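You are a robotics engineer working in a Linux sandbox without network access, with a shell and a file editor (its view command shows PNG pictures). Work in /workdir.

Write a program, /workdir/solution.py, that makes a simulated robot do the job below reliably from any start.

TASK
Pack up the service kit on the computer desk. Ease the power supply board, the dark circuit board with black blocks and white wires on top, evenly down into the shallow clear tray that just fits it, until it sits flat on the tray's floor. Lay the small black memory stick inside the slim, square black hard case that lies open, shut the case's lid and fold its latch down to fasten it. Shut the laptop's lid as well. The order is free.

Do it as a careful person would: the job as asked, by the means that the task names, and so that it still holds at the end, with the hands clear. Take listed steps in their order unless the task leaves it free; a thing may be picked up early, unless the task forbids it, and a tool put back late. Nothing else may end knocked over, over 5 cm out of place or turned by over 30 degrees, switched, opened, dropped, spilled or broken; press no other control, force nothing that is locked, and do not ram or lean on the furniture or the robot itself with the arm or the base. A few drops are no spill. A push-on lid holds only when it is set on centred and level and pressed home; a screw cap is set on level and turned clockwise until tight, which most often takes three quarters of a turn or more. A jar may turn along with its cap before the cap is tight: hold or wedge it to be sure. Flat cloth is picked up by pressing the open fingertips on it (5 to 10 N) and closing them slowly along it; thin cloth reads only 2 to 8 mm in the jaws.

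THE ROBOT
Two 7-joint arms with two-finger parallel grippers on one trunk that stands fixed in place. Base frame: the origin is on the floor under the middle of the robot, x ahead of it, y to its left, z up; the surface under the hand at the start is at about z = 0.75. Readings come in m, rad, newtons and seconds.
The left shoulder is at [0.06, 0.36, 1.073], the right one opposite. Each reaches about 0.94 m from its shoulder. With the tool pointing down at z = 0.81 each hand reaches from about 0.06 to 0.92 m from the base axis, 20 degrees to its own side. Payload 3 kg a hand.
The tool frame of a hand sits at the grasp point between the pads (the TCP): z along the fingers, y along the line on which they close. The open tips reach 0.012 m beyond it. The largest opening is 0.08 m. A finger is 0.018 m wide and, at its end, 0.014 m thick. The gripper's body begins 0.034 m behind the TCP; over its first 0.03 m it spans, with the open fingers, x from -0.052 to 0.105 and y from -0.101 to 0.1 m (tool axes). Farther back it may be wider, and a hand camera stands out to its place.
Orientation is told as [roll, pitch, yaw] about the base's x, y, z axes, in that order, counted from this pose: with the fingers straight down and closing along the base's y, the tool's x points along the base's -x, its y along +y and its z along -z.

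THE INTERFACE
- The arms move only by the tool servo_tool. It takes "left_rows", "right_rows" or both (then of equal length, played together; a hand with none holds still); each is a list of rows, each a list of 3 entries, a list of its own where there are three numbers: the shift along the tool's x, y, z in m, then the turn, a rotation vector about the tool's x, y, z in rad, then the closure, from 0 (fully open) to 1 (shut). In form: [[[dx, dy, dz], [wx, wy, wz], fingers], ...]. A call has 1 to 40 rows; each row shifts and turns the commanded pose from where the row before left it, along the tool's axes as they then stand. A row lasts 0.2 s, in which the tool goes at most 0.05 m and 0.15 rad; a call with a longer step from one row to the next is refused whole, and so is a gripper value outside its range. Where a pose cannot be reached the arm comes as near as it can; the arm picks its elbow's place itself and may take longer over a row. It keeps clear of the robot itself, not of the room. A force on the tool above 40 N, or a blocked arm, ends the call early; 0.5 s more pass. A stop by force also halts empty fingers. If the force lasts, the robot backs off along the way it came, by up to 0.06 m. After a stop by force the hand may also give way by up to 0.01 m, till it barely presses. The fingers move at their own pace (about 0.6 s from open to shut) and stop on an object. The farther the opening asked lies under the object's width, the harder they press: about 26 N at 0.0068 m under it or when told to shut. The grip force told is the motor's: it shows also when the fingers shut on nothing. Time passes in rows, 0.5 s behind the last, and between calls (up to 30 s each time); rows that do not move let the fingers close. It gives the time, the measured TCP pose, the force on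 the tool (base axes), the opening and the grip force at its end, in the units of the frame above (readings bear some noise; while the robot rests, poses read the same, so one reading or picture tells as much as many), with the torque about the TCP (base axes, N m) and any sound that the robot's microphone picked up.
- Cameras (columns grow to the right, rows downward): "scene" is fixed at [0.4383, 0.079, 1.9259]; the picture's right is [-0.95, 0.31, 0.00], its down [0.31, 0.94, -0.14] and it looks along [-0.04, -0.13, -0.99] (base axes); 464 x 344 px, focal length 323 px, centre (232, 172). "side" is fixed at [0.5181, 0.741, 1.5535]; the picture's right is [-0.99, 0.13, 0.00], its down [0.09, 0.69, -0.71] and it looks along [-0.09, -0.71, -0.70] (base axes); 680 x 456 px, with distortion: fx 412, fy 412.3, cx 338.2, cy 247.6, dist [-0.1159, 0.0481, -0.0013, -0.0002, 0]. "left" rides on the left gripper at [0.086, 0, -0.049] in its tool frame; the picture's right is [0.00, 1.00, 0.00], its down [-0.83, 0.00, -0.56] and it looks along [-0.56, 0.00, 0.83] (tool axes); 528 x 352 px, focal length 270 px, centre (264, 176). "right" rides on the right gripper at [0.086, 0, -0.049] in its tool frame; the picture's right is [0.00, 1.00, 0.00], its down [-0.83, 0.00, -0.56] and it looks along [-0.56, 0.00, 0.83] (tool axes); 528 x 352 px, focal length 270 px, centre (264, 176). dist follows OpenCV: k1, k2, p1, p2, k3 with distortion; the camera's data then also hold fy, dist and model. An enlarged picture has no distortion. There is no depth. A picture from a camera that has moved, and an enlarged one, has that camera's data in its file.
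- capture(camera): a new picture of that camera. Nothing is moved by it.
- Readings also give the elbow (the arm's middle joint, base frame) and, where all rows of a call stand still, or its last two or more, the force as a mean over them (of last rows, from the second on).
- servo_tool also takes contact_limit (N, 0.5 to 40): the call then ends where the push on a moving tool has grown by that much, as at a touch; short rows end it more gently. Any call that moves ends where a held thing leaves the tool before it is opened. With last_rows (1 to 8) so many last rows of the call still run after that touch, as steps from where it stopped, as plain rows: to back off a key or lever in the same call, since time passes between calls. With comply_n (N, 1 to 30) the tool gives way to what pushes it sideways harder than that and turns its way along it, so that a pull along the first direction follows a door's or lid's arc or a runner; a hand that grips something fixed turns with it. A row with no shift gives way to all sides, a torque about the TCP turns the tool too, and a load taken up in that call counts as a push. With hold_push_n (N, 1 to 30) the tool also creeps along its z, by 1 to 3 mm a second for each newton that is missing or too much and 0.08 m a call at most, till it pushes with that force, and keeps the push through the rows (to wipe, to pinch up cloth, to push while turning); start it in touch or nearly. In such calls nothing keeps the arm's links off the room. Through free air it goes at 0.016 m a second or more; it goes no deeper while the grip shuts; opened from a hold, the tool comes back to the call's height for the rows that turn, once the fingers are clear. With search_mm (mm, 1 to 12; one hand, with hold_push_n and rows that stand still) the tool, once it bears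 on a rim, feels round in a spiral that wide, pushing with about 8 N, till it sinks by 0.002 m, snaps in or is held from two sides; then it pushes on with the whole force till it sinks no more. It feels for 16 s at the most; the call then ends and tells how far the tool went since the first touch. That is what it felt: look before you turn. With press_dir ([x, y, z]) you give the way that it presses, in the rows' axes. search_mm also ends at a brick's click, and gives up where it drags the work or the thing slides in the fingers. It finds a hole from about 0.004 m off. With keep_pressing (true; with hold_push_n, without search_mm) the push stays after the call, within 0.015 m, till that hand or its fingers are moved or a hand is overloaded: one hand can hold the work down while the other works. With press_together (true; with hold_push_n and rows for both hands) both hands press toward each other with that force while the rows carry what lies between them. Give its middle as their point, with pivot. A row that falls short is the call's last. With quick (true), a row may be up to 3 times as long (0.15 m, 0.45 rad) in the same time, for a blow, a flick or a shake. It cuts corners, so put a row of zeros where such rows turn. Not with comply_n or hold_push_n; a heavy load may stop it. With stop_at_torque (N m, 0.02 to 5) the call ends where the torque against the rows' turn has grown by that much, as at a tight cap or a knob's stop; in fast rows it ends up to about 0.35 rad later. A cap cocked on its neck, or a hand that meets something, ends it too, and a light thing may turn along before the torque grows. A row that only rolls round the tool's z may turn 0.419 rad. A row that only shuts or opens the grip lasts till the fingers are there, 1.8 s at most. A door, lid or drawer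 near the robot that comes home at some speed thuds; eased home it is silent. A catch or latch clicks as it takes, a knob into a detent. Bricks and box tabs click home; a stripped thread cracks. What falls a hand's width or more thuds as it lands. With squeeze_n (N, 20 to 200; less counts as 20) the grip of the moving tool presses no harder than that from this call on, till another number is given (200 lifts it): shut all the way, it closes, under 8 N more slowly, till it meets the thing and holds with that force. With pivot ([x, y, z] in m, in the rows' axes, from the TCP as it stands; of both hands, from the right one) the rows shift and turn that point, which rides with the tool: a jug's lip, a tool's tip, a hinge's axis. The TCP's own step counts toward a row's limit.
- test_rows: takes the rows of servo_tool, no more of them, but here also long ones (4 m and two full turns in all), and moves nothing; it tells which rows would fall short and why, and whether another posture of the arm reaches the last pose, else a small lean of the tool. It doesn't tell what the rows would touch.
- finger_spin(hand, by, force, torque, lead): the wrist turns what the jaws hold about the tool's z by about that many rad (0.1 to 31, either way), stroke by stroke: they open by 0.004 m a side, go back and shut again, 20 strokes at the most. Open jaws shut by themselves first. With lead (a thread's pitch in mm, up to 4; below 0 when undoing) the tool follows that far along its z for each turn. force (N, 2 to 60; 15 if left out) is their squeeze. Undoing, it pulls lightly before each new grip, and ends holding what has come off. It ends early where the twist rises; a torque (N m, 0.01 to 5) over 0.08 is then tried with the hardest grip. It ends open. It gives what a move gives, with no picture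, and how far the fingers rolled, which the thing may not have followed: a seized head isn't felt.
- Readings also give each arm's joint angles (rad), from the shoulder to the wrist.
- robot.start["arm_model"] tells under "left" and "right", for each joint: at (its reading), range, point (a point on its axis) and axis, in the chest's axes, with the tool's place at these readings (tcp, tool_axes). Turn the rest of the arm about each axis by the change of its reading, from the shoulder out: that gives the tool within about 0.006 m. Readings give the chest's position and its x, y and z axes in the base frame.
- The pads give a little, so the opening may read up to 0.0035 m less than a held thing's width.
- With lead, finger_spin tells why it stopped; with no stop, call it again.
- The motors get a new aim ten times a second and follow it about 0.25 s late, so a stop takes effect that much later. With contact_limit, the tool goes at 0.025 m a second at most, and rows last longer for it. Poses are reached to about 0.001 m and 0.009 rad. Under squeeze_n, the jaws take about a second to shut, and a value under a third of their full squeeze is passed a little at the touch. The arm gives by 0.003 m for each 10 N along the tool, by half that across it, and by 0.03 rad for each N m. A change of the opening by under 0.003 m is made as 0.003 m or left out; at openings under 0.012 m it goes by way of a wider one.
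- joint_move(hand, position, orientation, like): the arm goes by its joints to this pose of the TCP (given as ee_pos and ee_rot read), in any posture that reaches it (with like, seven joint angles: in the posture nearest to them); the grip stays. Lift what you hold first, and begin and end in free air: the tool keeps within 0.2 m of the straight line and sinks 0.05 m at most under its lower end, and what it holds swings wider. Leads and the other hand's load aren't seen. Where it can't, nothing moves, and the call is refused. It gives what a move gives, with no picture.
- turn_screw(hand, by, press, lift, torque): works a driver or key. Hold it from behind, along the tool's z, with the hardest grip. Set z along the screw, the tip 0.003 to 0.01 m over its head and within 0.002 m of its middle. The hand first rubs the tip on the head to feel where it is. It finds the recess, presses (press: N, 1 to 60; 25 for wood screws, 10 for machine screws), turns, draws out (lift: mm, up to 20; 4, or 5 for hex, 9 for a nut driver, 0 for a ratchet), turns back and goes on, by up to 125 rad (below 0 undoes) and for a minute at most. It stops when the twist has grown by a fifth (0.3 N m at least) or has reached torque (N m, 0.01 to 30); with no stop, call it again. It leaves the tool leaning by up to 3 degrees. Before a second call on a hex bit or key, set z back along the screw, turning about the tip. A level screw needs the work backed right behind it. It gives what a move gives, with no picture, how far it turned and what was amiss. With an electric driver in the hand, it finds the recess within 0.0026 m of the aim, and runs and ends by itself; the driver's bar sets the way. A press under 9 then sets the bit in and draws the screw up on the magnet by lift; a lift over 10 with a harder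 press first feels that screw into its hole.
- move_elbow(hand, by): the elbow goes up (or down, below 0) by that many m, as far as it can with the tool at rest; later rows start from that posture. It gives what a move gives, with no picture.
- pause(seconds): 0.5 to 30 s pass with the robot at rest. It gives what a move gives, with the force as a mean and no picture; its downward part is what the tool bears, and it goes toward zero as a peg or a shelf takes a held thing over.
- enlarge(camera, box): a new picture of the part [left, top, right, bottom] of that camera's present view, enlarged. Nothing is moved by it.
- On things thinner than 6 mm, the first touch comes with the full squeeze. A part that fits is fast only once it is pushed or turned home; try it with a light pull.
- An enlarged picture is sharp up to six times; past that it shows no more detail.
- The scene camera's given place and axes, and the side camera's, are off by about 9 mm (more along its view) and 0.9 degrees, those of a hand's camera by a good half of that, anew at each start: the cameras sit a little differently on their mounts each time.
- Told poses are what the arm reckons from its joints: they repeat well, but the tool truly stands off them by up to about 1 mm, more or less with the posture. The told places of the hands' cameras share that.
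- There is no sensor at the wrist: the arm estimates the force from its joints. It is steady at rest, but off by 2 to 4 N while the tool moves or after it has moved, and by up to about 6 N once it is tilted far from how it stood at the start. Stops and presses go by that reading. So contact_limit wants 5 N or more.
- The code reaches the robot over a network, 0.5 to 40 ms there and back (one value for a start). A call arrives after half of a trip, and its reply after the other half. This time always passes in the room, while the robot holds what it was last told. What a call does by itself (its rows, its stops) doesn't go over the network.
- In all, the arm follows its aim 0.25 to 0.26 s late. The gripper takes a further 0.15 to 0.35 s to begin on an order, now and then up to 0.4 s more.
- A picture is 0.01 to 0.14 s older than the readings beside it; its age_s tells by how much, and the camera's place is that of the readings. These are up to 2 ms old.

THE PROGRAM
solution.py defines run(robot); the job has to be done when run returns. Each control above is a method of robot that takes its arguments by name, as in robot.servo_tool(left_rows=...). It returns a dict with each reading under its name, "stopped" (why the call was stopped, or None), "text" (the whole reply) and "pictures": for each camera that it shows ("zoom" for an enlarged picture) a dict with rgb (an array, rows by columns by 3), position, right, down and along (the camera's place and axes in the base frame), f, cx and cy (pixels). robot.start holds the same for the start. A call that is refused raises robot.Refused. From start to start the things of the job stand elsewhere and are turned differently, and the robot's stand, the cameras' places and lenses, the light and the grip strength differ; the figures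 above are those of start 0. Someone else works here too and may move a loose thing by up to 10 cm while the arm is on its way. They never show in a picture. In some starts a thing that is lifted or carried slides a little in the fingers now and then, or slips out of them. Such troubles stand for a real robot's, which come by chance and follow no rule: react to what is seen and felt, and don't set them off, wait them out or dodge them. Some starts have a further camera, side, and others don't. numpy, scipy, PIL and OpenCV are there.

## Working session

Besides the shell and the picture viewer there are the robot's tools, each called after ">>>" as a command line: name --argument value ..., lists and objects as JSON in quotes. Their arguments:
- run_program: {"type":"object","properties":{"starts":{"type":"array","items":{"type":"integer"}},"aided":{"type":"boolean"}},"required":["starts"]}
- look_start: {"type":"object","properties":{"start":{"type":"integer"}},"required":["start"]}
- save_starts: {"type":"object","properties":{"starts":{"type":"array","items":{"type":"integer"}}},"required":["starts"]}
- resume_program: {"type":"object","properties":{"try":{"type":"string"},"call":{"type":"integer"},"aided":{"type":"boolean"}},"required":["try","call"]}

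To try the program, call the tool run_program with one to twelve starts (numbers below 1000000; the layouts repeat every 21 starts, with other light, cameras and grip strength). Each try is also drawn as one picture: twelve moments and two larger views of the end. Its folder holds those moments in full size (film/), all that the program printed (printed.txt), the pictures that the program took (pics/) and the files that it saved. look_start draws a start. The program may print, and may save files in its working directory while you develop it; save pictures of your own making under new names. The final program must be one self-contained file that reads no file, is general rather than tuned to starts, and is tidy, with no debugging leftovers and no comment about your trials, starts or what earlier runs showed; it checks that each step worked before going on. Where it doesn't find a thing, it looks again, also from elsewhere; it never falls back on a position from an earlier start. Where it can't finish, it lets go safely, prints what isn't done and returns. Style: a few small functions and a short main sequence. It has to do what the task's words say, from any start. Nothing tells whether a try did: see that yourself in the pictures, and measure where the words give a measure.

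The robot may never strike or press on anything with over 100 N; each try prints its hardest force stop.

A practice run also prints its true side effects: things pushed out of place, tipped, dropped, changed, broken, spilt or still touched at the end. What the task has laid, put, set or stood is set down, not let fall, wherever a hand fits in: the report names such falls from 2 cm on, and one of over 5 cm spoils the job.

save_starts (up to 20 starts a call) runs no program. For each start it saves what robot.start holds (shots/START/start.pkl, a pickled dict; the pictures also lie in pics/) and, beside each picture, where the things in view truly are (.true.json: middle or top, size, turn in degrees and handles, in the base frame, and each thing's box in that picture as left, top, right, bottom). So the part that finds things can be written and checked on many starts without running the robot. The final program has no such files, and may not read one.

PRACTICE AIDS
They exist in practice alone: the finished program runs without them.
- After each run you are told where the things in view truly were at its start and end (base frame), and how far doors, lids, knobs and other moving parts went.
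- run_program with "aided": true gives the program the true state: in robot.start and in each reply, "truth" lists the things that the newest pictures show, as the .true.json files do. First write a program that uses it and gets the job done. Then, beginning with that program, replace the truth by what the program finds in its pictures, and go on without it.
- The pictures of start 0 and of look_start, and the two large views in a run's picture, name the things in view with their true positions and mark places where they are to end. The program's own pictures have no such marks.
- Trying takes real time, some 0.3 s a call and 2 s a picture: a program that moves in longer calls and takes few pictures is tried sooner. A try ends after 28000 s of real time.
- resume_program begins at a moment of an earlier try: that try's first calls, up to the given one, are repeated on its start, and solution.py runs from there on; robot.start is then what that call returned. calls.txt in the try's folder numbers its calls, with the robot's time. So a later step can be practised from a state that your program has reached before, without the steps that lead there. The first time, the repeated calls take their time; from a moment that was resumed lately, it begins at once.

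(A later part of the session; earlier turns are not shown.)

```bash
cd /workdir && cat src/a_shapes.py src/b_vision.py
```

```text
"""Pack the service kit: stick into the case, case shut and latched, board into the tray, laptop shut."""
import contextlib
import dataclasses
import functools
import itertools

import cv2
import numpy as np
from scipy.ndimage import maximum_filter
from scipy.optimize import least_squares
from scipy.spatial.transform import Rotation

PI = np.pi
DESK = 0.75
inv, norm, rad = np.linalg.inv, np.linalg.norm, np.radians


class Failed(Exception):
    """A step did not work out."""


# ---------------------------------------------------------------- frames and shapes

def shift(x=0.0, y=0.0, z=0.0):
    frame = np.eye(4)
    frame[:3, 3] = x, y, z
    return frame


def turn(x=0.0, y=0.0, z=0.0):
    """The frame turned by a rotation vector."""
    frame = np.eye(4)
    frame[:3, :3] = cv2.Rodrigues(np.array([x, y, z], float))[0]
    return frame


def placed(x=0.0, y=0.0, z=0.0, yaw=0.0, lean_x=0.0, lean_y=0.0):
    """The frame at a place: turned by yaw and then leant about a level axis."""
    return shift(x, y, z) @ turn(lean_x, lean_y) @ turn(z=yaw)


def place_of(frame):
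    lean = np.array([-frame[1, 2], frame[0, 2]]) / np.sinc(np.arccos(min(frame[2, 2], 1)) / PI)
    level = turn(*-lean) @ frame
    return np.array([*frame[:3, 3], np.arctan2(level[1, 0], level[0, 0]), *lean])


def apply(frame, points):
    return np.asarray(points, float) @ frame[:3, :3].T + frame[:3, 3]


def wrap(angle, period=2 * PI):
    return (angle + period / 2) % period - period / 2


class Box:
    """A part of a thing, given in mm. Traced parts have edges crisp enough to be fitted to pictures."""

    def __init__(self, x, y, z, frame=None, bevel=0, traced=True):
        limits = np.array([x, y, z]) / 1000
        self.frame = (shift() if frame is None else frame) @ shift(*limits.mean(1))
        self.half = np.ptp(limits, axis=1) / 2
        self.traced = traced
        signs = np.array(list(itertools.product((-1, 1), repeat=3)))
        cuts = np.eye(3)[:2] * bevel / 1000
        self.corners = apply(self.frame, np.vstack([signs * (self.half - cut) for cut in cuts]))
        self.grid = apply(self.frame, self.half * list(itertools.product(*[np.linspace(-1, 1, 5)] * 2, (-1, 1))))

    def distance(self, points):
        over = abs(apply(inv(self.frame), points)) - self.half
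        return norm(np.maximum(over, 0), axis=-1) + np.minimum(over.max(-1), 0)


@dataclasses.dataclass(eq=False)
class Thing:
    """Boxes at a place. The first box gives the footprint."""
    name: str
    parts: list
    width: float = 0.0          # between the fingers
    spot: tuple = (0, 0, 0)     # where a fingertip can press on it to slide it
    ways: int = 1               # how many ways round it may stand on one footprint
    most_yaw: float = PI / 2    # of its footprint
    covers: bool = True         # whether it hides edges in pictures
    place: np.ndarray = None

    @property
    def frame(self):
        return placed(*self.place)

    def at(self, frame, **changes):
        return dataclasses.replace(self, place=place_of(frame), **changes)

    def distance(self, points):
        local = apply(inv(self.frame), points)
        return np.min([part.distance(local) for part in self.parts], axis=0, initial=1.0)


def case_lid(angle):
    """The lid's frame in the case's: the hinge runs along x, and the shut lid along -y."""
    return shift(0, 0.068, 0.023) @ turn(x=-rad(angle))


def case_parts(lid):
    flap = case_lid(lid) @ shift(0, -0.134, 0.0025) @ turn(x=-rad(80))
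    return [Box((-64.5, 64.5), (-63.5, 68.5), (3, 20), bevel=6),
            Box((-63.5, 63.5), (-129.5, -1), (1, 6.5), case_lid(lid), bevel=4),
            Box((-15, 15), (-5, 3), (-18, 2), flap, traced=not lid),
            Box((-15, 15), (-68, -62), (12, 16), traced=False),
            Box((-62, 62), (66, 69), (21, 24), traced=False)]


def laptop_lid(angle):
    """The lid's frame in the laptop's: the hinge runs along y, and the shut lid along -x."""
    return shift(z=0.025) @ turn(y=rad(angle))


def laptop_parts(lid=101):
    return [Box((-230, 2), (-168, 168), (8, 16), bevel=6),
            Box((-227, 0), (-167, 167), (-3, 4), laptop_lid(lid), bevel=6, traced=not lid),
            Box((0, 21), (-115, 115), (0, 24), traced=False)]


OPEN_CASE, SHUT_CASE = case_parts(110), case_parts(0)
BOARD_PARTS = [Box((-64.5, 64.5), (-44, 45), (0, 1)),
               Box((-59, 38.5), (0, 34), (2, 38.5)),
               Box((-58, 40), (-34, -4), (2, 32), traced=False),
               Box((-60, 66), (-37, -24), (22, 50), traced=False)]
TRAY_PARTS = [Box((-75, 75), (-55, 55), (5, 23), bevel=8)]
STICK_PARTS = [Box((-8.5, 8.5), (-31, 18), (2.5, 6), bevel=2),
               Box((-6, 6), (18, 31), (3.5, 5.5))]
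FRONT = -0.3
# What the hands keep clear of, in the frame of the laptop, which has its own place on the desk.
SURROUNDINGS = [Box(*limits, traced=False) for limits in (
    ((-1000, 600), (-900, -720), (-700, 1500)),     # wall
    ((100, 500), (-215, 330), (0, 600)),            # hutch
    ((40, 200), (-90, 150), (540, 600)),            # paper hanging over the hutch
    ((165, 330), (-675, -460), (0, 125)),           # carton
    ((210, 295), (-432, -348), (0, 100)),           # pen pot
    ((-68, -6), (204, 292), (0, 94)),               # bag
    ((-199, -189), (183, 193), (0, 14)),            # small cap
    ((20, 90), (265, 375), (0, 260)),               # cable hanks
    ((-107, -8), (323, 400), (0, 92)),              # tool rack, row by row
    ((-155, 0), (367, 400), (0, 75)),
    ((-200, 0), (411, 500), (0, 100)),
    ((-250, 0), (455, 500), (0, 130)))]


# ---------------------------------------------------------------- seeing

LEVEL, FREE = [0, 1, 3], [0, 1, 2, 3, 4, 5]     # which numbers of a place a fit may change
GLARE = 1.45        # pixels by which the bright side of an edge eats into the dark one, per unit of log brightness


class Mount:
    """How a camera sits off its told place (shift, then turn), and how firmly that is known."""

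    def __init__(self):
        self.offset = np.zeros(6)
        self.firmness = np.diag(1 / np.array([0.001, 0.001, 0.002, 0.0015, 0.0015, 0.0015]))


class View:
    """A hand camera's picture. Its warmth (red over blue) sets wood off from all else, also in shadow."""

    def __init__(self, picture, mount, fingers):
        red, _, blue = cv2.split(cv2.GaussianBlur(picture["rgb"].astype(np.float32), (0, 0), 0.8) + 10)
        self.warmth, self.light = (red - blue) / (red + blue), np.log(red + blue)
        self.axes = np.stack([picture[key] for key in ("right", "down", "along")], 1)
        self.origin = np.asarray(picture["position"])
        self.f, self.centre = picture["f"], np.array([picture["cx"], picture["cy"]]) - 0.5
        self.size = np.array(red.shape[::-1])
        self.mount, self.fingers = mount, fingers

    def local(self, points):
        offset = self.mount.offset
        return ((points - self.origin) @ self.axes - offset[:3]) @ cv2.Rodrigues(offset[3:])[0]

    def project(self, points):
        local = self.local(points)
        return self.centre + self.f * local[..., :2] / np.maximum(local[..., 2:], 0.01)

    def scale(self, points):
        return self.f / np.maximum(self.local(points)[..., 2], 0.01)

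    def beside(self, pixels, corners):
        """How far pixels lie outside the outline of a convex body."""
        ring = cv2.convexHull(self.project(corners).astype(np.float32))[:, 0]
        normals = outward(np.roll(ring, -1, 0) - ring)
        return (pixels @ normals.T - (ring * normals).sum(1)).max(-1)

    def shows(self, pixels, others, gap):
        """Which pixels lie in the picture and keep a gap to the fingers and to other things."""
        shown = ((pixels >= 4) & (pixels < self.size - 5)).all(-1)
        for corners in self.fingers + [apply(other.frame, part.corners) for other in others if other.covers for part in other.parts]:
            shown &= self.beside(pixels, corners) > gap
        return shown


def outward(sides):
    return sides[:, ::-1] * [1, -1] / (norm(sides, axis=1, keepdims=True) + 1e-9)


def sample(image, pixels):
    return cv2.remap(image, pixels.astype(np.float32), None, cv2.INTER_LINEAR, borderMode=cv2.BORDER_REPLICATE)


def outline(view, thing, others):
    """Points on the thing's free silhouette (in its own frame), their normals in the picture, which run lengthwise."""
    frame, spacing, pieces = thing.frame, thing.parts[0].half.max() / 14, []
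    for part in (part for part in thing.parts if part.traced):
        pixels = view.project(apply(frame, part.corners))
        ring = cv2.convexHull(pixels.astype(np.float32), returnPoints=False)[:, 0]
        runs = part.corners[np.roll(ring, -1)] - part.corners[ring]
        counts = (norm(runs, axis=1) / spacing).astype(int)
        counts[counts < 4] = 0
        side = np.repeat(np.arange(len(ring)), counts)
        along = np.concatenate([(np.arange(n) + 1) / (n + 1) for n in counts])
        points = part.corners[ring[side]] + runs[side] * along[:, None]
        seen, gap = view.project(apply(frame, points)), 1.5 + 0.002 * view.scale(apply(frame, points))
        keep = view.shows(seen, others, gap)
        for sibling in (sibling for sibling in thing.parts if sibling is not part):
            keep &= view.beside(seen, apply(frame, sibling.corners)) > (0 if sibling.traced else gap)
        normals = outward(pixels[np.roll(ring, -1)] - pixels[ring])
        pieces.append((points[keep], normals[side[keep]], abs(runs[side[keep]]).argmax(1) == 0))
    return [np.concatenate(column) for column in zip(*pieces)]


class Match:
    """A thing's outline points, each paired with the picture's best edge within reach (m)."""

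    def __init__(self, view, thing, reach, points, normals, lengthwise):
        world = apply(thing.frame, points)
        pixels, scale = view.project(world), view.scale(world)
        span = np.minimum(reach * scale + 2.5, 60)[:, None]
        offsets = np.arange(-int(span.max()) - 2, int(span.max()) + 3)
        profile = sample(view.warmth, pixels[:, None] + offsets[:, None] * normals[:, None])
        slope = profile[:, 2:] - profile[:, :-2]
        before, here, after = slope[:, :-2], slope[:, 1:-1], slope[:, 2:]
        merit = here * (here >= before) * (here > after) * np.clip(1 - 0.6 * (offsets[2:-2] / span) ** 2, 0, 1)
        best = np.arange(len(points)), merit.argmax(1)
        bend = np.minimum(before[best] - 2 * here[best] + after[best], -1e-6)
        edges = pixels + normals * (offsets[2:-2][best[1]] + (before[best] - after[best]) / (2 * bend))[:, None]
        self.edges = edges + GLARE * normals * np.diff(sample(view.light, edges[:, None] + [[-3], [3]] * normals[:, None]))
        self.good = merit[best] > 0.025
        self.weights = normals * (self.good / np.hypot(0.4, 0.0004 * scale))[:, None]
        self.view, self.thing, self.points, self.lengthwise = view, thing, points, lengthwise

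    def misfit(self):
        return ((self.view.project(apply(self.thing.frame, self.points)) - self.edges) * self.weights).sum(1)

    def tally(self):
        """How many points lie on an edge and how many there are, crosswise and lengthwise."""
        hit = self.good & (abs(self.misfit()) < 2.5)
        return [np.bincount(ways, minlength=2) for ways in (self.lengthwise[hit], self.lengthwise)]


def share(tally):
    """How much of an outline was matched. Its ends count as much as its sides, and a few points count for little."""
    return np.sqrt(np.prod(tally[0] / (tally[1] + 5)))


def fit(thing, views, others, loose=LEVEL, learn=False):
    """Moves the thing and the camera's mount till the outline lies on the pictures' edges; returns the tally.

    The mount keeps what the pictures tell about it only if it is to learn."""
    mount, size = views[0].mount, len(loose)
    prior = mount.offset

    def residuals(values):
        thing.place[loose], mount.offset = values[:size], values[size:]
        errors = np.concatenate([match.misfit() for match in matches] + [[]]) / soft
        return np.concatenate([soft * np.sign(errors) * np.sqrt(np.log1p(errors ** 2)),
                               (thing.place - start) / np.repeat([0.01, 0.2], 3), mount.firmness @ (mount.offset - prior)])

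    for reach, soft in ((0.012, 4), (0.005, 1.7), (0.003, 1)):
        outlines = [(view, outline(view, thing, others)) for view in views]
        matches = [Match(view, thing, reach, *traced) for view, traced in outlines if len(traced[0])]
        start = thing.place.copy()
        result = least_squares(residuals, np.r_[start[loose], mount.offset], x_scale="jac", max_nfev=8, ftol=1e-3)
        residuals(result.x)
    tally = sum((match.tally() for match in matches), np.zeros((2, 2)))
    if learn:
        mount.firmness = np.linalg.cholesky(inv(inv(result.jac.T @ result.jac)[size:, size:])).T
    else:
        mount.offset = prior
    return tally


def likely_frames(thing, views, others, area):
    """The frames on a flat box at which the thing's footprint stands out best."""
    part = thing.parts[0]
    cell = min(0.005, part.half[:2].min() / 3.5)
    pad = int(norm(part.half) / cell) + 5
    xs, ys = (np.arange(-half - pad * cell, half + pad * cell, cell) for half in area.half[:2])
    grid = apply(area.frame, np.stack(np.broadcast_arrays(xs[:, None], ys, part.frame[2, 3]), -1))
    maps = np.array([np.where(view.shows(view.project(grid), others, 1), sample(view.warmth, view.project(grid)), np.nan)
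                     for view in views], np.float32)
    for other in (other for other in others if other.name != "tray"):
        maps[:, other.distance(grid) < 0] = np.nan
    rim = [(np.roll([sign, along], axis) * part.half[:2], np.roll([sign, 0], axis))
           for axis in (0, 1) for sign in (-1, 1)
           for along in np.linspace(-0.75, 0.75, 2 + int(3 * part.half[1 - axis] / part.half[:2].max()))]
    yaws = np.arange(-thing.most_yaw, thing.most_yaw, rad(7.5))
    scores = np.zeros((len(yaws), len(xs) - 2 * pad, len(ys) - 2 * pad), np.float32)
    for (score, yaw), (point, normal) in itertools.product(zip(scores, yaws), rim):
        pair = (point + np.outer([-1.6, 2.6], normal * cell)) @ turn(z=yaw)[:2, :2].T
        inner, outer = (maps[:, i:i + score.shape[0], j:j + score.shape[1]] for i, j in pad + np.rint(pair / cell).astype(int))
        score += np.nansum(np.tanh((outer - inner) / 0.2), 0)
    peaks = np.argwhere(scores == maximum_filter(scores, 9, mode=("wrap", "nearest", "nearest")))
    return [area.frame @ placed(xs[pad + i], ys[pad + j], 0, yaws[k] + way) @ shift(*-part.frame[:2, 3])
            for k, i, j in peaks[np.argsort(-scores[tuple(peaks.T)])[:5]]
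            for way in np.arange(thing.ways) * 2 * PI / thing.ways]


def drift(first, second):
    """By how many pixels the edges in the middle of a picture have shifted in a later one."""
    reliefs = [np.tanh(20 * np.hypot(*np.gradient(view.light))) for view in (first, second)]
    likeness = cv2.matchTemplate(reliefs[1][20:-20, 124:-124], reliefs[0][60:-60, 164:-164], cv2.TM_CCOEFF_NORMED)
    return norm(np.subtract(cv2.minMaxLoc(likeness)[3], 40))
```

```bash
cd /workdir && cat src/c_motion.py
```

```text
# ---------------------------------------------------------------- moving

DOWN = np.diag([-1.0, 1, -1, 1])
HAND_RODS = [((0, -80, -58), (0, 80, -58), 25), ((0, -92, -46), (0, 92, -46), 12),      # body
             ((0, -78, -90), (0, 78, -90), 28), ((0, -55, -130), (0, 55, -130), 35),
             ((-22, 0, -70), (84, 0, -62), 28), ((0, 0, -150), (0, 0, -230), 58)]       # camera, wrist
FINGER = [(x, y, z) for x in (-0.011, 0.011) for y, z in ((-0.001, 0.013), (0.016, 0.013), (0, -0.04), (0.035, -0.04))]
WRIST, REACH, UPPER_ARM, FOREARM = (0, 0, -0.21), 0.785, 0.327, 0.393


def tool(*place, **more):
    """A pose with the fingers down at a place."""
    return placed(*place, **more) @ DOWN


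def rotation(frame):
    return Rotation.from_matrix(frame[:3, :3]).as_rotvec()


def steps(poses, length, angle):
    """The way through the poses, cut into steps of at most that length and angle."""
    way = [poses[0]]
    for start, end in zip(poses, poses[1:]):
        offset, twist = (end - start)[:3, 3], rotation(inv(start) @ end)
        count = int(np.ceil(max(norm(offset) / length, norm(twist) / angle) - 1e-6))
        way += [shift(*offset * part) @ start @ turn(*twist * part) for part in np.arange(1, count + 1) / count]
    return way


@functools.lru_cache
def hand_balls(opening):
    """Balls (x, y, z, radius) that fill the hand, in the tool's frame."""
    fingers = [((x, side * (opening * 500 + tip), 9), (x, side * (opening * 500 + root), -30), 3.5)
               for x in (-6, 0, 6) for side in (-1, 1) for tip, root in ((3, 3), (11, 23))]
    return np.array([[*point, radius] for start, end, radius in HAND_RODS + fingers
                     for point in np.linspace(start, end, 2 + int(norm(np.subtract(end, start)) / (4 + radius / 2)))]
                    ) / 1000


def detours(start, end, height_cost):
    """Ways up, across and down between two sets of tool coordinates, bent aside at random, the shortest first."""
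    random, ways = np.random.default_rng(0), []
    for rise, spread in itertools.product((0, 0.025, 0.05, 0.1, 0.16, 0.22), np.linspace(0, 1, 250)):
        way = np.array([start, start, *np.linspace(start, end, 4), end, end])
        bends = (random.normal(size=(4, 3)) / 2 + random.normal(size=3)) * (random.random((4, 1)) < 0.7)
        way[2:-2, LEVEL] += spread * bends * [0.18, 0.08, 0.5]
        way[1:-1, 2] = np.maximum(way[1:-1, 2], min(start[2], end[2]) + rise)
        low = slice(1, random.integers(1, 5) if spread else 1)
        way[low, 2] = np.minimum(way[low, 2], start[2] + 0.025)
        ways.append(way)

    def cost(way):
        return norm(np.diff(way[:, :4] * [1, 1, 1, 0.1], axis=0), axis=1).sum() + height_cost * way[:, 2].mean()
    return sorted(ways, key=cost)


class Arm:
    def __init__(self, robot, name, things):
        self.robot, self.name, self.things, self.reply = robot, name, things, robot.start
        self.side = 1 if name == "left" else -1
        self.shoulder = np.array([0.06, 0.36 * self.side, 1.073])
        self.mount, self.opening = Mount(), 0.0
        self.load = self.hold = self.source = None      # the held thing, its frame in the tool's, where it was taken

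    def read(self, key):
        return self.reply[f"{self.name}_{key}"]

    @property
    def pose(self):
        return shift(*self.read("ee_pos")) @ turn(*Rotation.from_euler("xyz", self.read("ee_rot")).as_rotvec()) @ DOWN

    def heading(self, pose):
        """The yaw at which the wrist stands in the middle of its range."""
        return np.arctan2(*(pose[:3, 3] - self.shoulder)[1::-1]) - self.side * PI / 4

    def coordinates(self, pose):
        """The arguments of tool() for a pose, with the yaw that lies within the wrist's range."""
        place, middle = place_of(pose @ DOWN), self.heading(pose)
        place[3] = middle + wrap(place[3] - middle)
        return place

    def arm_balls(self, pose):
        """Balls along the forearm and round the elbow, which stands over the line from shoulder to wrist."""
        wrist = apply(pose, WRIST)
        ahead = (wrist - self.shoulder) * [1, 1, 0]
        length, height = norm(ahead) - 0.088, wrist[2] - self.shoulder[2]
        span = np.hypot(length, height)
        angle = np.arctan2(height, length) + np.arccos(
            np.clip((UPPER_ARM ** 2 + span ** 2 - FOREARM ** 2) / (2 * UPPER_ARM * span), -1, 1))
        elbow = self.shoulder + UPPER_ARM * (np.cos(angle) * ahead / norm(ahead) + [0, 0, np.sin(angle)])
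        return np.c_[np.linspace(wrist, elbow, 5)[1:], [0.06, 0.06, 0.07, 0.14]]

    def look(self):
        self.reply = self.robot.pause(seconds=0.5)
        finger = apply(shift(y=self.read("width") / 2), FINGER)
        return View(self.robot.capture(camera=self.name)["pictures"][self.name], self.mount,
                    [apply(self.pose, finger * [1, side, 1]) for side in (-1, 1)])

    def rows(self, poses, length, angle):
        way = steps([self.pose, *poses], length, angle)
        changes = [inv(start) @ end for start, end in zip(way, way[1:])]
        return [[change[:3, 3].tolist(), rotation(change).tolist(), 1 - self.opening / 0.08] for change in changes]

    def reaches(self, poses):
        reply = self.robot.test_rows(**{f"{self.name}_rows": self.rows(poses, 1.0, 1.5)})
        return not reply.get(f"{self.name} hand would fall short")

    def servo(self, poses, step, **options):
        """Plays the way through the poses and tells why it stopped early, if it did."""
        rows = self.rows(poses, step, 0.14)
        for first in range(0, len(rows), 40):
            self.reply = self.robot.servo_tool(**{f"{self.name}_rows": rows[first:first + 40]}, **options)
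            if self.load:
                self.load.place = place_of(self.pose @ self.hold)
                if abs(self.read("width") - self.load.width) > 0.007:
                    lost, self.load = self.load, None
                    raise Failed(f"the {lost.name} slipped out of the fingers")
            if self.reply["stopped"]:
                return self.reply["stopped"]

    def move(self, *poses, step=0.04, **options):
        stopped = self.servo(poses, step, **options)
        if stopped or norm((self.pose - poses[-1])[:3, 3]) > 0.008:
            raise Failed(f"the {self.name} hand did not arrive ({stopped})")

    def rise(self, height):
        self.servo([shift(z=height) @ self.pose], 0.008 if self.load else 0.025)

    def touch(self, pose, force=6):
        """Feels its way down to just past the pose; returns how far above it something was met."""
        stopped = self.servo([shift(z=0.006) @ pose], 0.004, contact_limit=force)
        if not stopped:
            self.servo([shift(z=-0.008) @ pose], 0.0012, contact_limit=force)
        return (self.pose - pose)[2, 3]

    def meets(self, height):
        """Whether the shut fingertips, feeling their way down, meet something at that height over the desk."""
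        balls = hand_balls(0)
        lowest = (apply(self.pose, balls[:, :3])[:, 2] - balls[:, 3]).min()
        return abs(self.touch(shift(z=DESK + height - lowest) @ self.pose, force=8)) < 0.004

    def grip(self, opening, **options):
        self.opening = opening
        self.reply = self.robot.servo_tool(**{f"{self.name}_rows": [[[0] * 3, [0] * 3, 1 - opening / 0.08]] * 3},
                                           **options)

    def obstacles(self, *without):
        return [thing for thing in self.things if thing.place is not None and thing not in (self.load, *without)]

    def clearance(self, poses, opening, obstacles):
        """The least gap that hand, forearm and load leave to the obstacles on the way through the poses."""
        balls = hand_balls(opening)
        if self.load:
            balls = np.vstack([balls, np.pad(apply(self.hold, self.load.parts[0].grid), ((0, 0), (0, 1)))])
        balls = np.vstack([np.r_[np.c_[apply(pose, balls[:, :3]), balls[:, 3]], self.arm_balls(pose)]
                           for pose in steps(poses, 0.025, 0.25)])
        return min(((thing.distance(balls[:, :3]) - balls[:, 3]).min() for thing in obstacles), default=1.0)

    def within_reach(self, poses):
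        return all(norm(apply(pose, WRIST) - self.shoulder) < REACH
                   and abs(self.coordinates(pose)[3] - self.heading(pose)) < 2.7 for pose in poses)

    def route(self, goal):
        """The shortest free way to the goal. A load stays low and over the desk."""
        def gap(*poses):
            return self.clearance(poses, self.opening, self.obstacles())

        start, end = self.coordinates(self.pose), self.coordinates(goal)
        wanted = min(0.01 if self.load else 0.025, gap(self.pose) - 0.003, gap(goal) - 0.003)
        nearest = min(start[0], end[0], self.things[0].place[0] + FRONT + 0.035 if self.load else 0.25)
        for way in detours(start, end, 20 if self.load else 0):
            poses = [tool(*place) for place in way]
            if (way[:, 0].min() >= nearest and self.within_reach(poses[2:-2])
                    and all(gap(*leg) >= wanted for leg in zip(poses, poses[1:]))):
                return poses[1:]
        raise Failed(f"the {self.name} hand has no free way")

    def tuck_elbow(self):
        """The elbow drifts sideways while the hand turns; this brings it back over the arm, clear of the wall."""
        joints = np.array(self.read("joint angles"))
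        if abs(joints[2]) > 0.2:
            with contextlib.suppress(self.robot.Refused):
                self.reply = self.robot.joint_move(hand=self.name, position=self.read("ee_pos"),
                                                   orientation=self.read("ee_rot"),
                                                   like=(joints * [1, 1, -1, 1, 1, 1, 1]).tolist())

    def travel(self, goal):
        step = 0.015 if self.load else 0.04
        way = steps([self.pose, *self.route(goal)], step * 0.9, 0.125)
        for first in range(1, len(way), 7):
            self.move(*way[first:first + 7], step=step)
            self.tuck_elbow()

    def park(self):
        home = tool(0.35, 0.38 * self.side, 1.17)
        if norm((self.pose - home)[:3, 3]) > 0.01:
            self.travel(home)

    def rank(self, thing, options, obstacles):
        """The options that leave the hand room, the cheapest and roomiest first.

        An option is (cost, opening, poses in the thing's frame). Its first two poses also clear the thing's lid."""
        lid = thing.at(thing.frame, parts=[part for part in thing.parts if part.corners[:, 2].max() > 0.06])
        ranked = []
        for cost, opening, local in options:
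            poses = [thing.frame @ pose for pose in local]
            wrist, twist = self.coordinates(poses[0])[3] - [self.heading(poses[0]), self.coordinates(self.pose)[3]]
            if self.within_reach(poses):
                gap = min(self.clearance(poses, opening, obstacles), self.clearance(poses[:2], opening, [lid]))
                if gap > 0.003:
                    ranked.append((cost + 0.2 * abs(twist) + 0.1 * wrist ** 2 + 0.03 / min(gap, 0.03), opening, local))
        return sorted(ranked, key=lambda option: option[0])

    def choose(self, thing, options):
        """The opening and poses of the best option that the arm can carry out, or None."""
        for _, opening, local in self.rank(thing, options, self.obstacles(thing))[:12]:
            poses = [thing.frame @ pose for pose in local]
            with contextlib.suppress(Failed):
                if self.reaches(self.route(poses[0]) + poses[1:]):
                    return opening, local
```

```bash
cd /workdir && cat src/d_desk.py src/e_steps.py
```

```text
# ---------------------------------------------------------------- finding

CAMERA, SIGHT = np.array([0.086, 0, -0.049]), np.array([-0.56, 0, 0.828])
SIDES = [(-0.15, 0.08, 0), (-0.08, -0.42, 0)]       # the middles of the desk's two halves, in the laptop's frame
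SEEN = 0.56                                         # the least share of its outline that a thing has to show


def viewpoint(y, yaw, pitch, distance):
    """The tool's pose at which its camera looks at a point on the y axis."""
    return shift(y=y) @ turn(z=yaw) @ turn(y=pitch) @ DOWN @ shift(*-(CAMERA + distance * SIGHT))


class Desk:
    """What is known about the things, and the two arms that look at them."""

    def __init__(self, robot):
        self.laptop = Thing("laptop", laptop_parts(), most_yaw=0.14)
        self.case = Thing("case", OPEN_CASE, ways=4)
        self.tray = Thing("tray", TRAY_PARTS, spot=(0, 0, 0.004), covers=False)
        self.board = Thing("board", BOARD_PARTS, width=0.07, spot=(-0.009, 0.012, 0.038), ways=2)
        self.stick = Thing("stick", STICK_PARTS, width=0.018, spot=(0, -0.005, 0.009), ways=2)
        self.surroundings = Thing("surroundings", SURROUNDINGS, covers=False)
        self.things = [self.laptop, self.case, self.tray, self.board, self.stick, self.surroundings]
        self.arms = self.left, self.right = [Arm(robot, name, self.things) for name in ("left", "right")]

    def choose(self, arm, thing, options):
        (self.right if arm is self.left else self.left).park()
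        return arm.choose(thing, options)

    def tour(self, point, distance):
        """Pictures of a point on the desk from as many sides as the nearer hand can get to."""
        arm = self.left if point[1] > self.laptop.place[1] - 0.1 else self.right
        spot, views = Thing("spot", []).at(shift(*point[:2], DESK)), []
        middle = arm.heading(spot.frame)
        sense = 1 if arm.coordinates(arm.pose)[3] < middle else -1
        for yaw, aside in zip(middle + sense * np.linspace(-2.2, 2.2, 4), (0.17, -0.17) * 2):
            choice = self.choose(arm, spot, [
                (3 * abs(pitch - 0.35) + abs(more), 0, [viewpoint(aside * distance, yaw + more, pitch, distance)])
                for pitch in (-0.05, 0.15, 0.35, 0.55) for more in (-0.4, 0, 0.4)])
            if choice:
                arm.travel(spot.frame @ choice[1][0])
                views.append(arm.look())
        return views

    def locate(self, thing, views, area):
        """Looks for a thing in the pictures, takes its place from them and tells whether it was there."""
        others = self.left.obstacles(thing)
        frames = [(frame, 0) for frame in likely_frames(thing, views, others, area)]
        if thing.place is not None:
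            frames.append((placed(*thing.place[:2], DESK, thing.place[3]), 0.08))
        shapes = (OPEN_CASE, SHUT_CASE) if thing is self.case else (thing.parts,)
        guesses = {thing.at(frame, parts=parts): bonus for frame, bonus in frames for parts in shapes}
        best = max(guesses, key=lambda guess: share(fit(guess, views, others)) + guesses[guess])
        free = best.at(best.frame)
        if thing is self.board and share(fit(free, views, others, FREE)) > SEEN and free.place[2] > DESK + 0.003:
            best = free
        if share(fit(best, views, others)) < SEEN:
            return False
        fit(best, views, others, learn=True)
        thing.place, thing.parts = best.place, best.parts
        return True

    def find(self, *things, side=0):
        """Finds things afresh: close by where they were last, failing that all over the desk, one side first."""
        near = [(things[-1].place, distance) for distance in (0.28, 0.4) if things[-1].place is not None]
        wide = [(apply(self.laptop.frame, SIDES[half]), distance) for distance in (0.46, 0.38) for half in (side, 1 - side)]
        for point, distance in near + wide:
            views = self.tour(point, distance)
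            area = Box((-300, 200), (-700, 310), (0, 0), self.laptop.frame)
            things = [thing for thing in things if not (views and self.locate(thing, views, area))]
            if not things:
                return
        raise Failed("found no " + " and no ".join(thing.name for thing in things))

    def survey(self):
        """Finds the laptop, which tells where the desk stands, and then the other things."""
        self.right.park()
        for y in (0.2, 0.05, 0.35):
            self.left.travel(tool(0.35, y, 1.17))
            if self.locate(self.laptop, [self.left.look()], Box((300, 900), (-250, 450), (0, 0), shift(z=DESK))):
                break
        else:
            raise Failed("found no laptop")
        for side, things in enumerate(((self.laptop, self.stick), (self.case, self.board, self.tray))):
            self.surroundings.place = self.laptop.place
            with contextlib.suppress(Failed):
                self.find(*things, side=side)

    def confirm(self, arm, thing):
        """Checks, as far as the hand's camera shows it, that a thing still stands where it was found."""
        seen = thing.at(thing.frame)
        hits, counts = fit(seen, [arm.look()], arm.obstacles(thing))
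        if counts.min() >= 5:
            if np.prod(hits / counts) < 0.25 or norm((seen.place - thing.place)[:2]) > 0.007:
                raise Failed(f"the {thing.name} is no longer where it was")
            thing.place = place_of(thing.frame @ placed(*place_of(inv(thing.frame) @ seen.frame) / 2))


# ---------------------------------------------------------------- handling

QUARTERS = np.arange(4) * PI / 2
LEANS = [(0, 0)] + [(lean * np.cos(way), lean * np.sin(way)) for lean in (0.25, 0.5) for way in QUARTERS]


def descent(pose, height):
    return [shift(z=height) @ pose, pose]


def approach(desk, arm, thing, options):
    """Goes to the start of the best option, looks at the thing once more, and returns the option's poses."""
    choice = desk.choose(arm, thing, options)
    if not choice:
        raise Failed(f"the hand has no room at the {thing.name}")
    opening, poses = choice
    arm.travel(thing.frame @ poses[0])
    if thing in (desk.case, desk.board, desk.stick):
        desk.confirm(arm, thing)
    if not arm.load:
        arm.grip(opening)
    return [thing.frame @ pose for pose in poses]


def make_room(desk, arm, thing, options):
    """If no option leaves the hand room, slides the thing a little way under a fingertip to where one does."""
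    if desk.choose(arm, thing, options):
        return
    others, shifts = arm.obstacles(thing), {}
    for length, way in itertools.product((0.012, 0.02, 0.03, 0.04), np.arange(8) * PI / 4):
        offset = length * np.array([np.cos(way), np.sin(way), 0])
        moved = thing.at(shift(*offset) @ thing.frame)
        if all(other.distance(apply(moved.frame, thing.parts[0].grid)).min() > 0 for other in others):
            shifts.update({cost + 250 * length: offset for cost, _, _ in arm.rank(moved, options, others)})
    if not shifts:
        raise Failed(f"the hand has no room at the {thing.name}")
    slide = shift(*shifts[min(shifts)] @ thing.frame[:3, :3])
    presses = [(norm(lean), shift(z=0.012) @ tool(*thing.spot, yaw, *lean)) for yaw in QUARTERS for lean in LEANS[:5]]
    above, start, _ = approach(desk, arm, thing, [(4 * lean, 0, [*descent(pose, 0.1), slide @ pose])
                                                  for lean, pose in presses])
    arm.move(above, shift(z=0.02) @ start)
    if abs(arm.touch(start)) < 0.005:
        arm.servo([shift(*shifts[min(shifts)]) @ arm.pose], 0.003, hold_push_n=6)
    arm.rise(0.1)
    desk.find(thing)


def pick(desk, arm, thing, options):
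    """Grips a thing; returns the picture of it in the fingers."""
    above, grasp = approach(desk, arm, thing, options)
    arm.move(above, grasp @ shift(z=-0.04))
    desk.confirm(arm, thing)
    arm.servo([grasp], 0.003, contact_limit=6)
    if (arm.pose - grasp)[2, 3] > 0.003:
        raise Failed(f"the fingers met something on their way to the {thing.name}")
    arm.grip(0, squeeze_n=40)
    if abs(arm.read("width") - thing.width) > 0.005:
        raise Failed(f"the fingers missed the {thing.name}")
    arm.load, arm.hold, arm.source = thing, inv(grasp) @ thing.frame, grasp
    arm.hold[1, 3] = 0
    held = arm.look()
    arm.rise(0.015)
    return held


def put(arm, pose, tolerance):
    """Lowers the load till it bears, and lets go of it if it stands as low as it should."""
    arm.move(shift(z=(arm.pose - pose)[2, 3]) @ pose, shift(z=0.028) @ pose, step=0.015)
    if not -0.005 < arm.touch(pose) < tolerance:
        raise Failed(f"the {arm.load.name} did not come to rest where it should")
    let_go(arm)


def let_go(arm):
    arm.load = None
    arm.grip(min(0.08, arm.read("width") + 0.007))
    arm.rise(0.1)


def recover(arm):
    """Takes a load back, sets down whatever is in the fingers, and lifts the hand clear."""
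    with contextlib.suppress(Failed):
        if arm.load:
            arm.rise(max(0.005, 0.035 - (arm.pose - arm.source)[2, 3]))
            arm.travel(shift(z=0.035) @ arm.source)
    arm.load = None
    if arm.opening == 0 and arm.read("width") > 0.002:
        arm.touch(shift(z=DESK + 0.02 - arm.pose[2, 3]) @ arm.pose)
        let_go(arm)
    elif arm.pose[2, 3] < DESK + 0.1:
        arm.rise(0.1)


# ---------------------------------------------------------------- the steps

def lids_cross(desk):
    """Whether the case's open lid stands in the way of the laptop's."""
    sweep = desk.laptop.at(desk.laptop.frame, parts=[laptop_parts(angle)[1] for angle in range(0, 101, 5)])
    return desk.case.place is not None and any(
        sweep.distance(apply(desk.case.frame, part.grid)).min() < 0.005 for part in desk.case.parts)


def shut_laptop(desk):
    laptop, arm = desk.laptop, desk.left
    arcs = [[tool(*apply(laptop_lid(angle), [-0.192 - 0.0003 * angle, y, 0.022]), lean_y=-0.45)
             for angle in np.linspace(103.5, 4, 11)] for y in (0, 0.05, 0.1)]
    options = [(arc[0][1, 3], 0, [shift(z=0.045) @ arc[0], *arc]) for arc in arcs]
    above, hook, *arc = approach(desk, arm, laptop, options)
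    arm.move(above, hook, contact_limit=8)
    arm.move(*arc, step=0.012)
    if not arm.meets(0.029):
        raise Failed("the laptop's lid does not lie on its base")
    arm.rise(0.15)
    laptop.parts = laptop_parts(0)


def stow_stick(desk):
    stick, case = desk.stick, desk.case
    grasps = [(0.015 / (opening - 0.018), opening, descent(tool(0, y, 0.0145, yaw), 0.1))
              for opening in (0.04, 0.032, 0.026) for y in (-0.004, 0.006) for yaw in QUARTERS[1::2]]
    places = [(20 * abs(y), 0.028, descent(tool(0, y, 0.0175, yaw), 0.035))
              for y in (0, -0.01, -0.02) for yaw in np.arange(12) * PI / 6]
    relays = [(abs(y) - 100 * x, 0.026, descent(tool(x, y, 0.0145, yaw), 0.045))
              for x in (-0.265, -0.275) for y in (0, 0.06) for yaw in np.arange(8) * PI / 4]
    front = Thing("front of the desk", [], place=desk.laptop.place)
    desk.find(case)
    if case.parts is not OPEN_CASE:
        raise Failed("the case does not lie open")
    for _ in range(2):
        desk.find(stick)
        arm = desk.right if desk.right.rank(stick, grasps, desk.right.obstacles(stick)) else desk.left
        make_room(desk, arm, stick, grasps)
        direct = arm is desk.right or desk.choose(arm, case, places)
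        pick(desk, arm, stick, grasps)
        put(arm, approach(desk, arm, *((case, places) if direct else (front, relays)))[-1], 0.012)
        if direct:
            return
    raise Failed("neither hand can take the stick to the case")


def shut_case(desk):
    case, arm, options = desk.case, desk.right, []
    for x, yaw, lean in itertools.product((-0.04, 0.04), QUARTERS, LEANS):
        arc = [tool(*apply(case_lid(angle), [x, -0.11 - 0.0002 * angle, 0.022]), yaw, *lean)
               for angle in np.linspace(118, 5, 8)]
        options.append((4 * norm(lean), 0, [arc[0] @ shift(z=-0.05), *arc]))
    desk.find(case)
    above, behind, *arc = approach(desk, arm, case, options)
    arm.move(above, behind, contact_limit=6)
    arm.move(*arc, step=0.012)
    if not arm.meets(0.03):
        raise Failed("the case's lid does not lie on its rim")
    arm.rise(0.1)
    case.parts = SHUT_CASE


def fasten_latch(desk):
    case, arm = desk.case, desk.right
    stroke = (-0.079, 0.12), (-0.079, 0.05), (-0.079, 0.017), (-0.072, 0.017)
    options = [(cost, 0, [tool(0, y - half, z, yaw) for y, z in stroke])
               for yaw, half, cost in zip(QUARTERS, (0.014, 0.007) * 2, (0, -1) * 2)]
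    desk.find(case)
    above, over, down, home = approach(desk, arm, case, options)
    arm.move(above, over)
    arm.move(down, home, down, step=0.003)
    if "click" not in (arm.reply.get("heard") or ""):
        raise Failed("the latch did not click")
    arm.rise(0.1)


def seat_board(desk):
    board, tray, arm = desk.board, desk.tray, desk.right
    grasps = [(500 * z, 0.08, descent(tool(-0.009, 0, z, yaw), 0.1)) for yaw in (0, PI) for z in (0.034, 0.037)]

    def places(grasp):
        return [(0, 0.08, descent(shift(z=0.004) @ turn(z=yaw) @ grasp, 0.035)) for yaw in (0, PI)]

    def check_hold():
        if drift(held, arm.look()) > 5:
            raise Failed("the board slid in the fingers")

    desk.find(tray)
    desk.find(board)
    make_room(desk, arm, tray, places(grasps[0][2][1]))
    make_room(desk, arm, board, grasps)
    held = pick(desk, arm, board, grasps)
    check_hold()
    seat = approach(desk, arm, tray, places(inv(arm.hold)))[-1]
    check_hold()
    put(arm, seat, 0.005)
    desk.find(board, tray)
    if (abs(apply(inv(tray.frame) @ board.frame, board.parts[0].corners)) > (0.076, 0.056, 0.012)).any():
        raise Failed("the board does not sit flat in the tray")


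def attempt(desk, step):
    """Tries a step a few times, leaving the hands free after each failure; tells whether it worked."""
    for _ in range(4):
        try:
            step(desk)
            return True
        except (Failed, desk.left.robot.Refused) as trouble:
            print(f"{step.__name__}: {trouble}")
            for arm in desk.arms:
                recover(arm)
    return False


def run(robot):
    desk = Desk(robot)
    waits_for = {shut_laptop: None, stow_stick: None, shut_case: stow_stick, seat_board: None, fasten_latch: shut_case}
    if attempt(desk, Desk.survey):
        if lids_cross(desk):
            waits_for[shut_laptop] = shut_case
        for step in list(waits_for) * 3:
            if step in waits_for and waits_for[step] not in waits_for and attempt(desk, step):
                del waits_for[step]
    for arm in desk.arms:
        with contextlib.suppress(Failed):
            arm.park()
    for step in waits_for:
        print("Not done:", step.__name__.replace("_", " the "))
```

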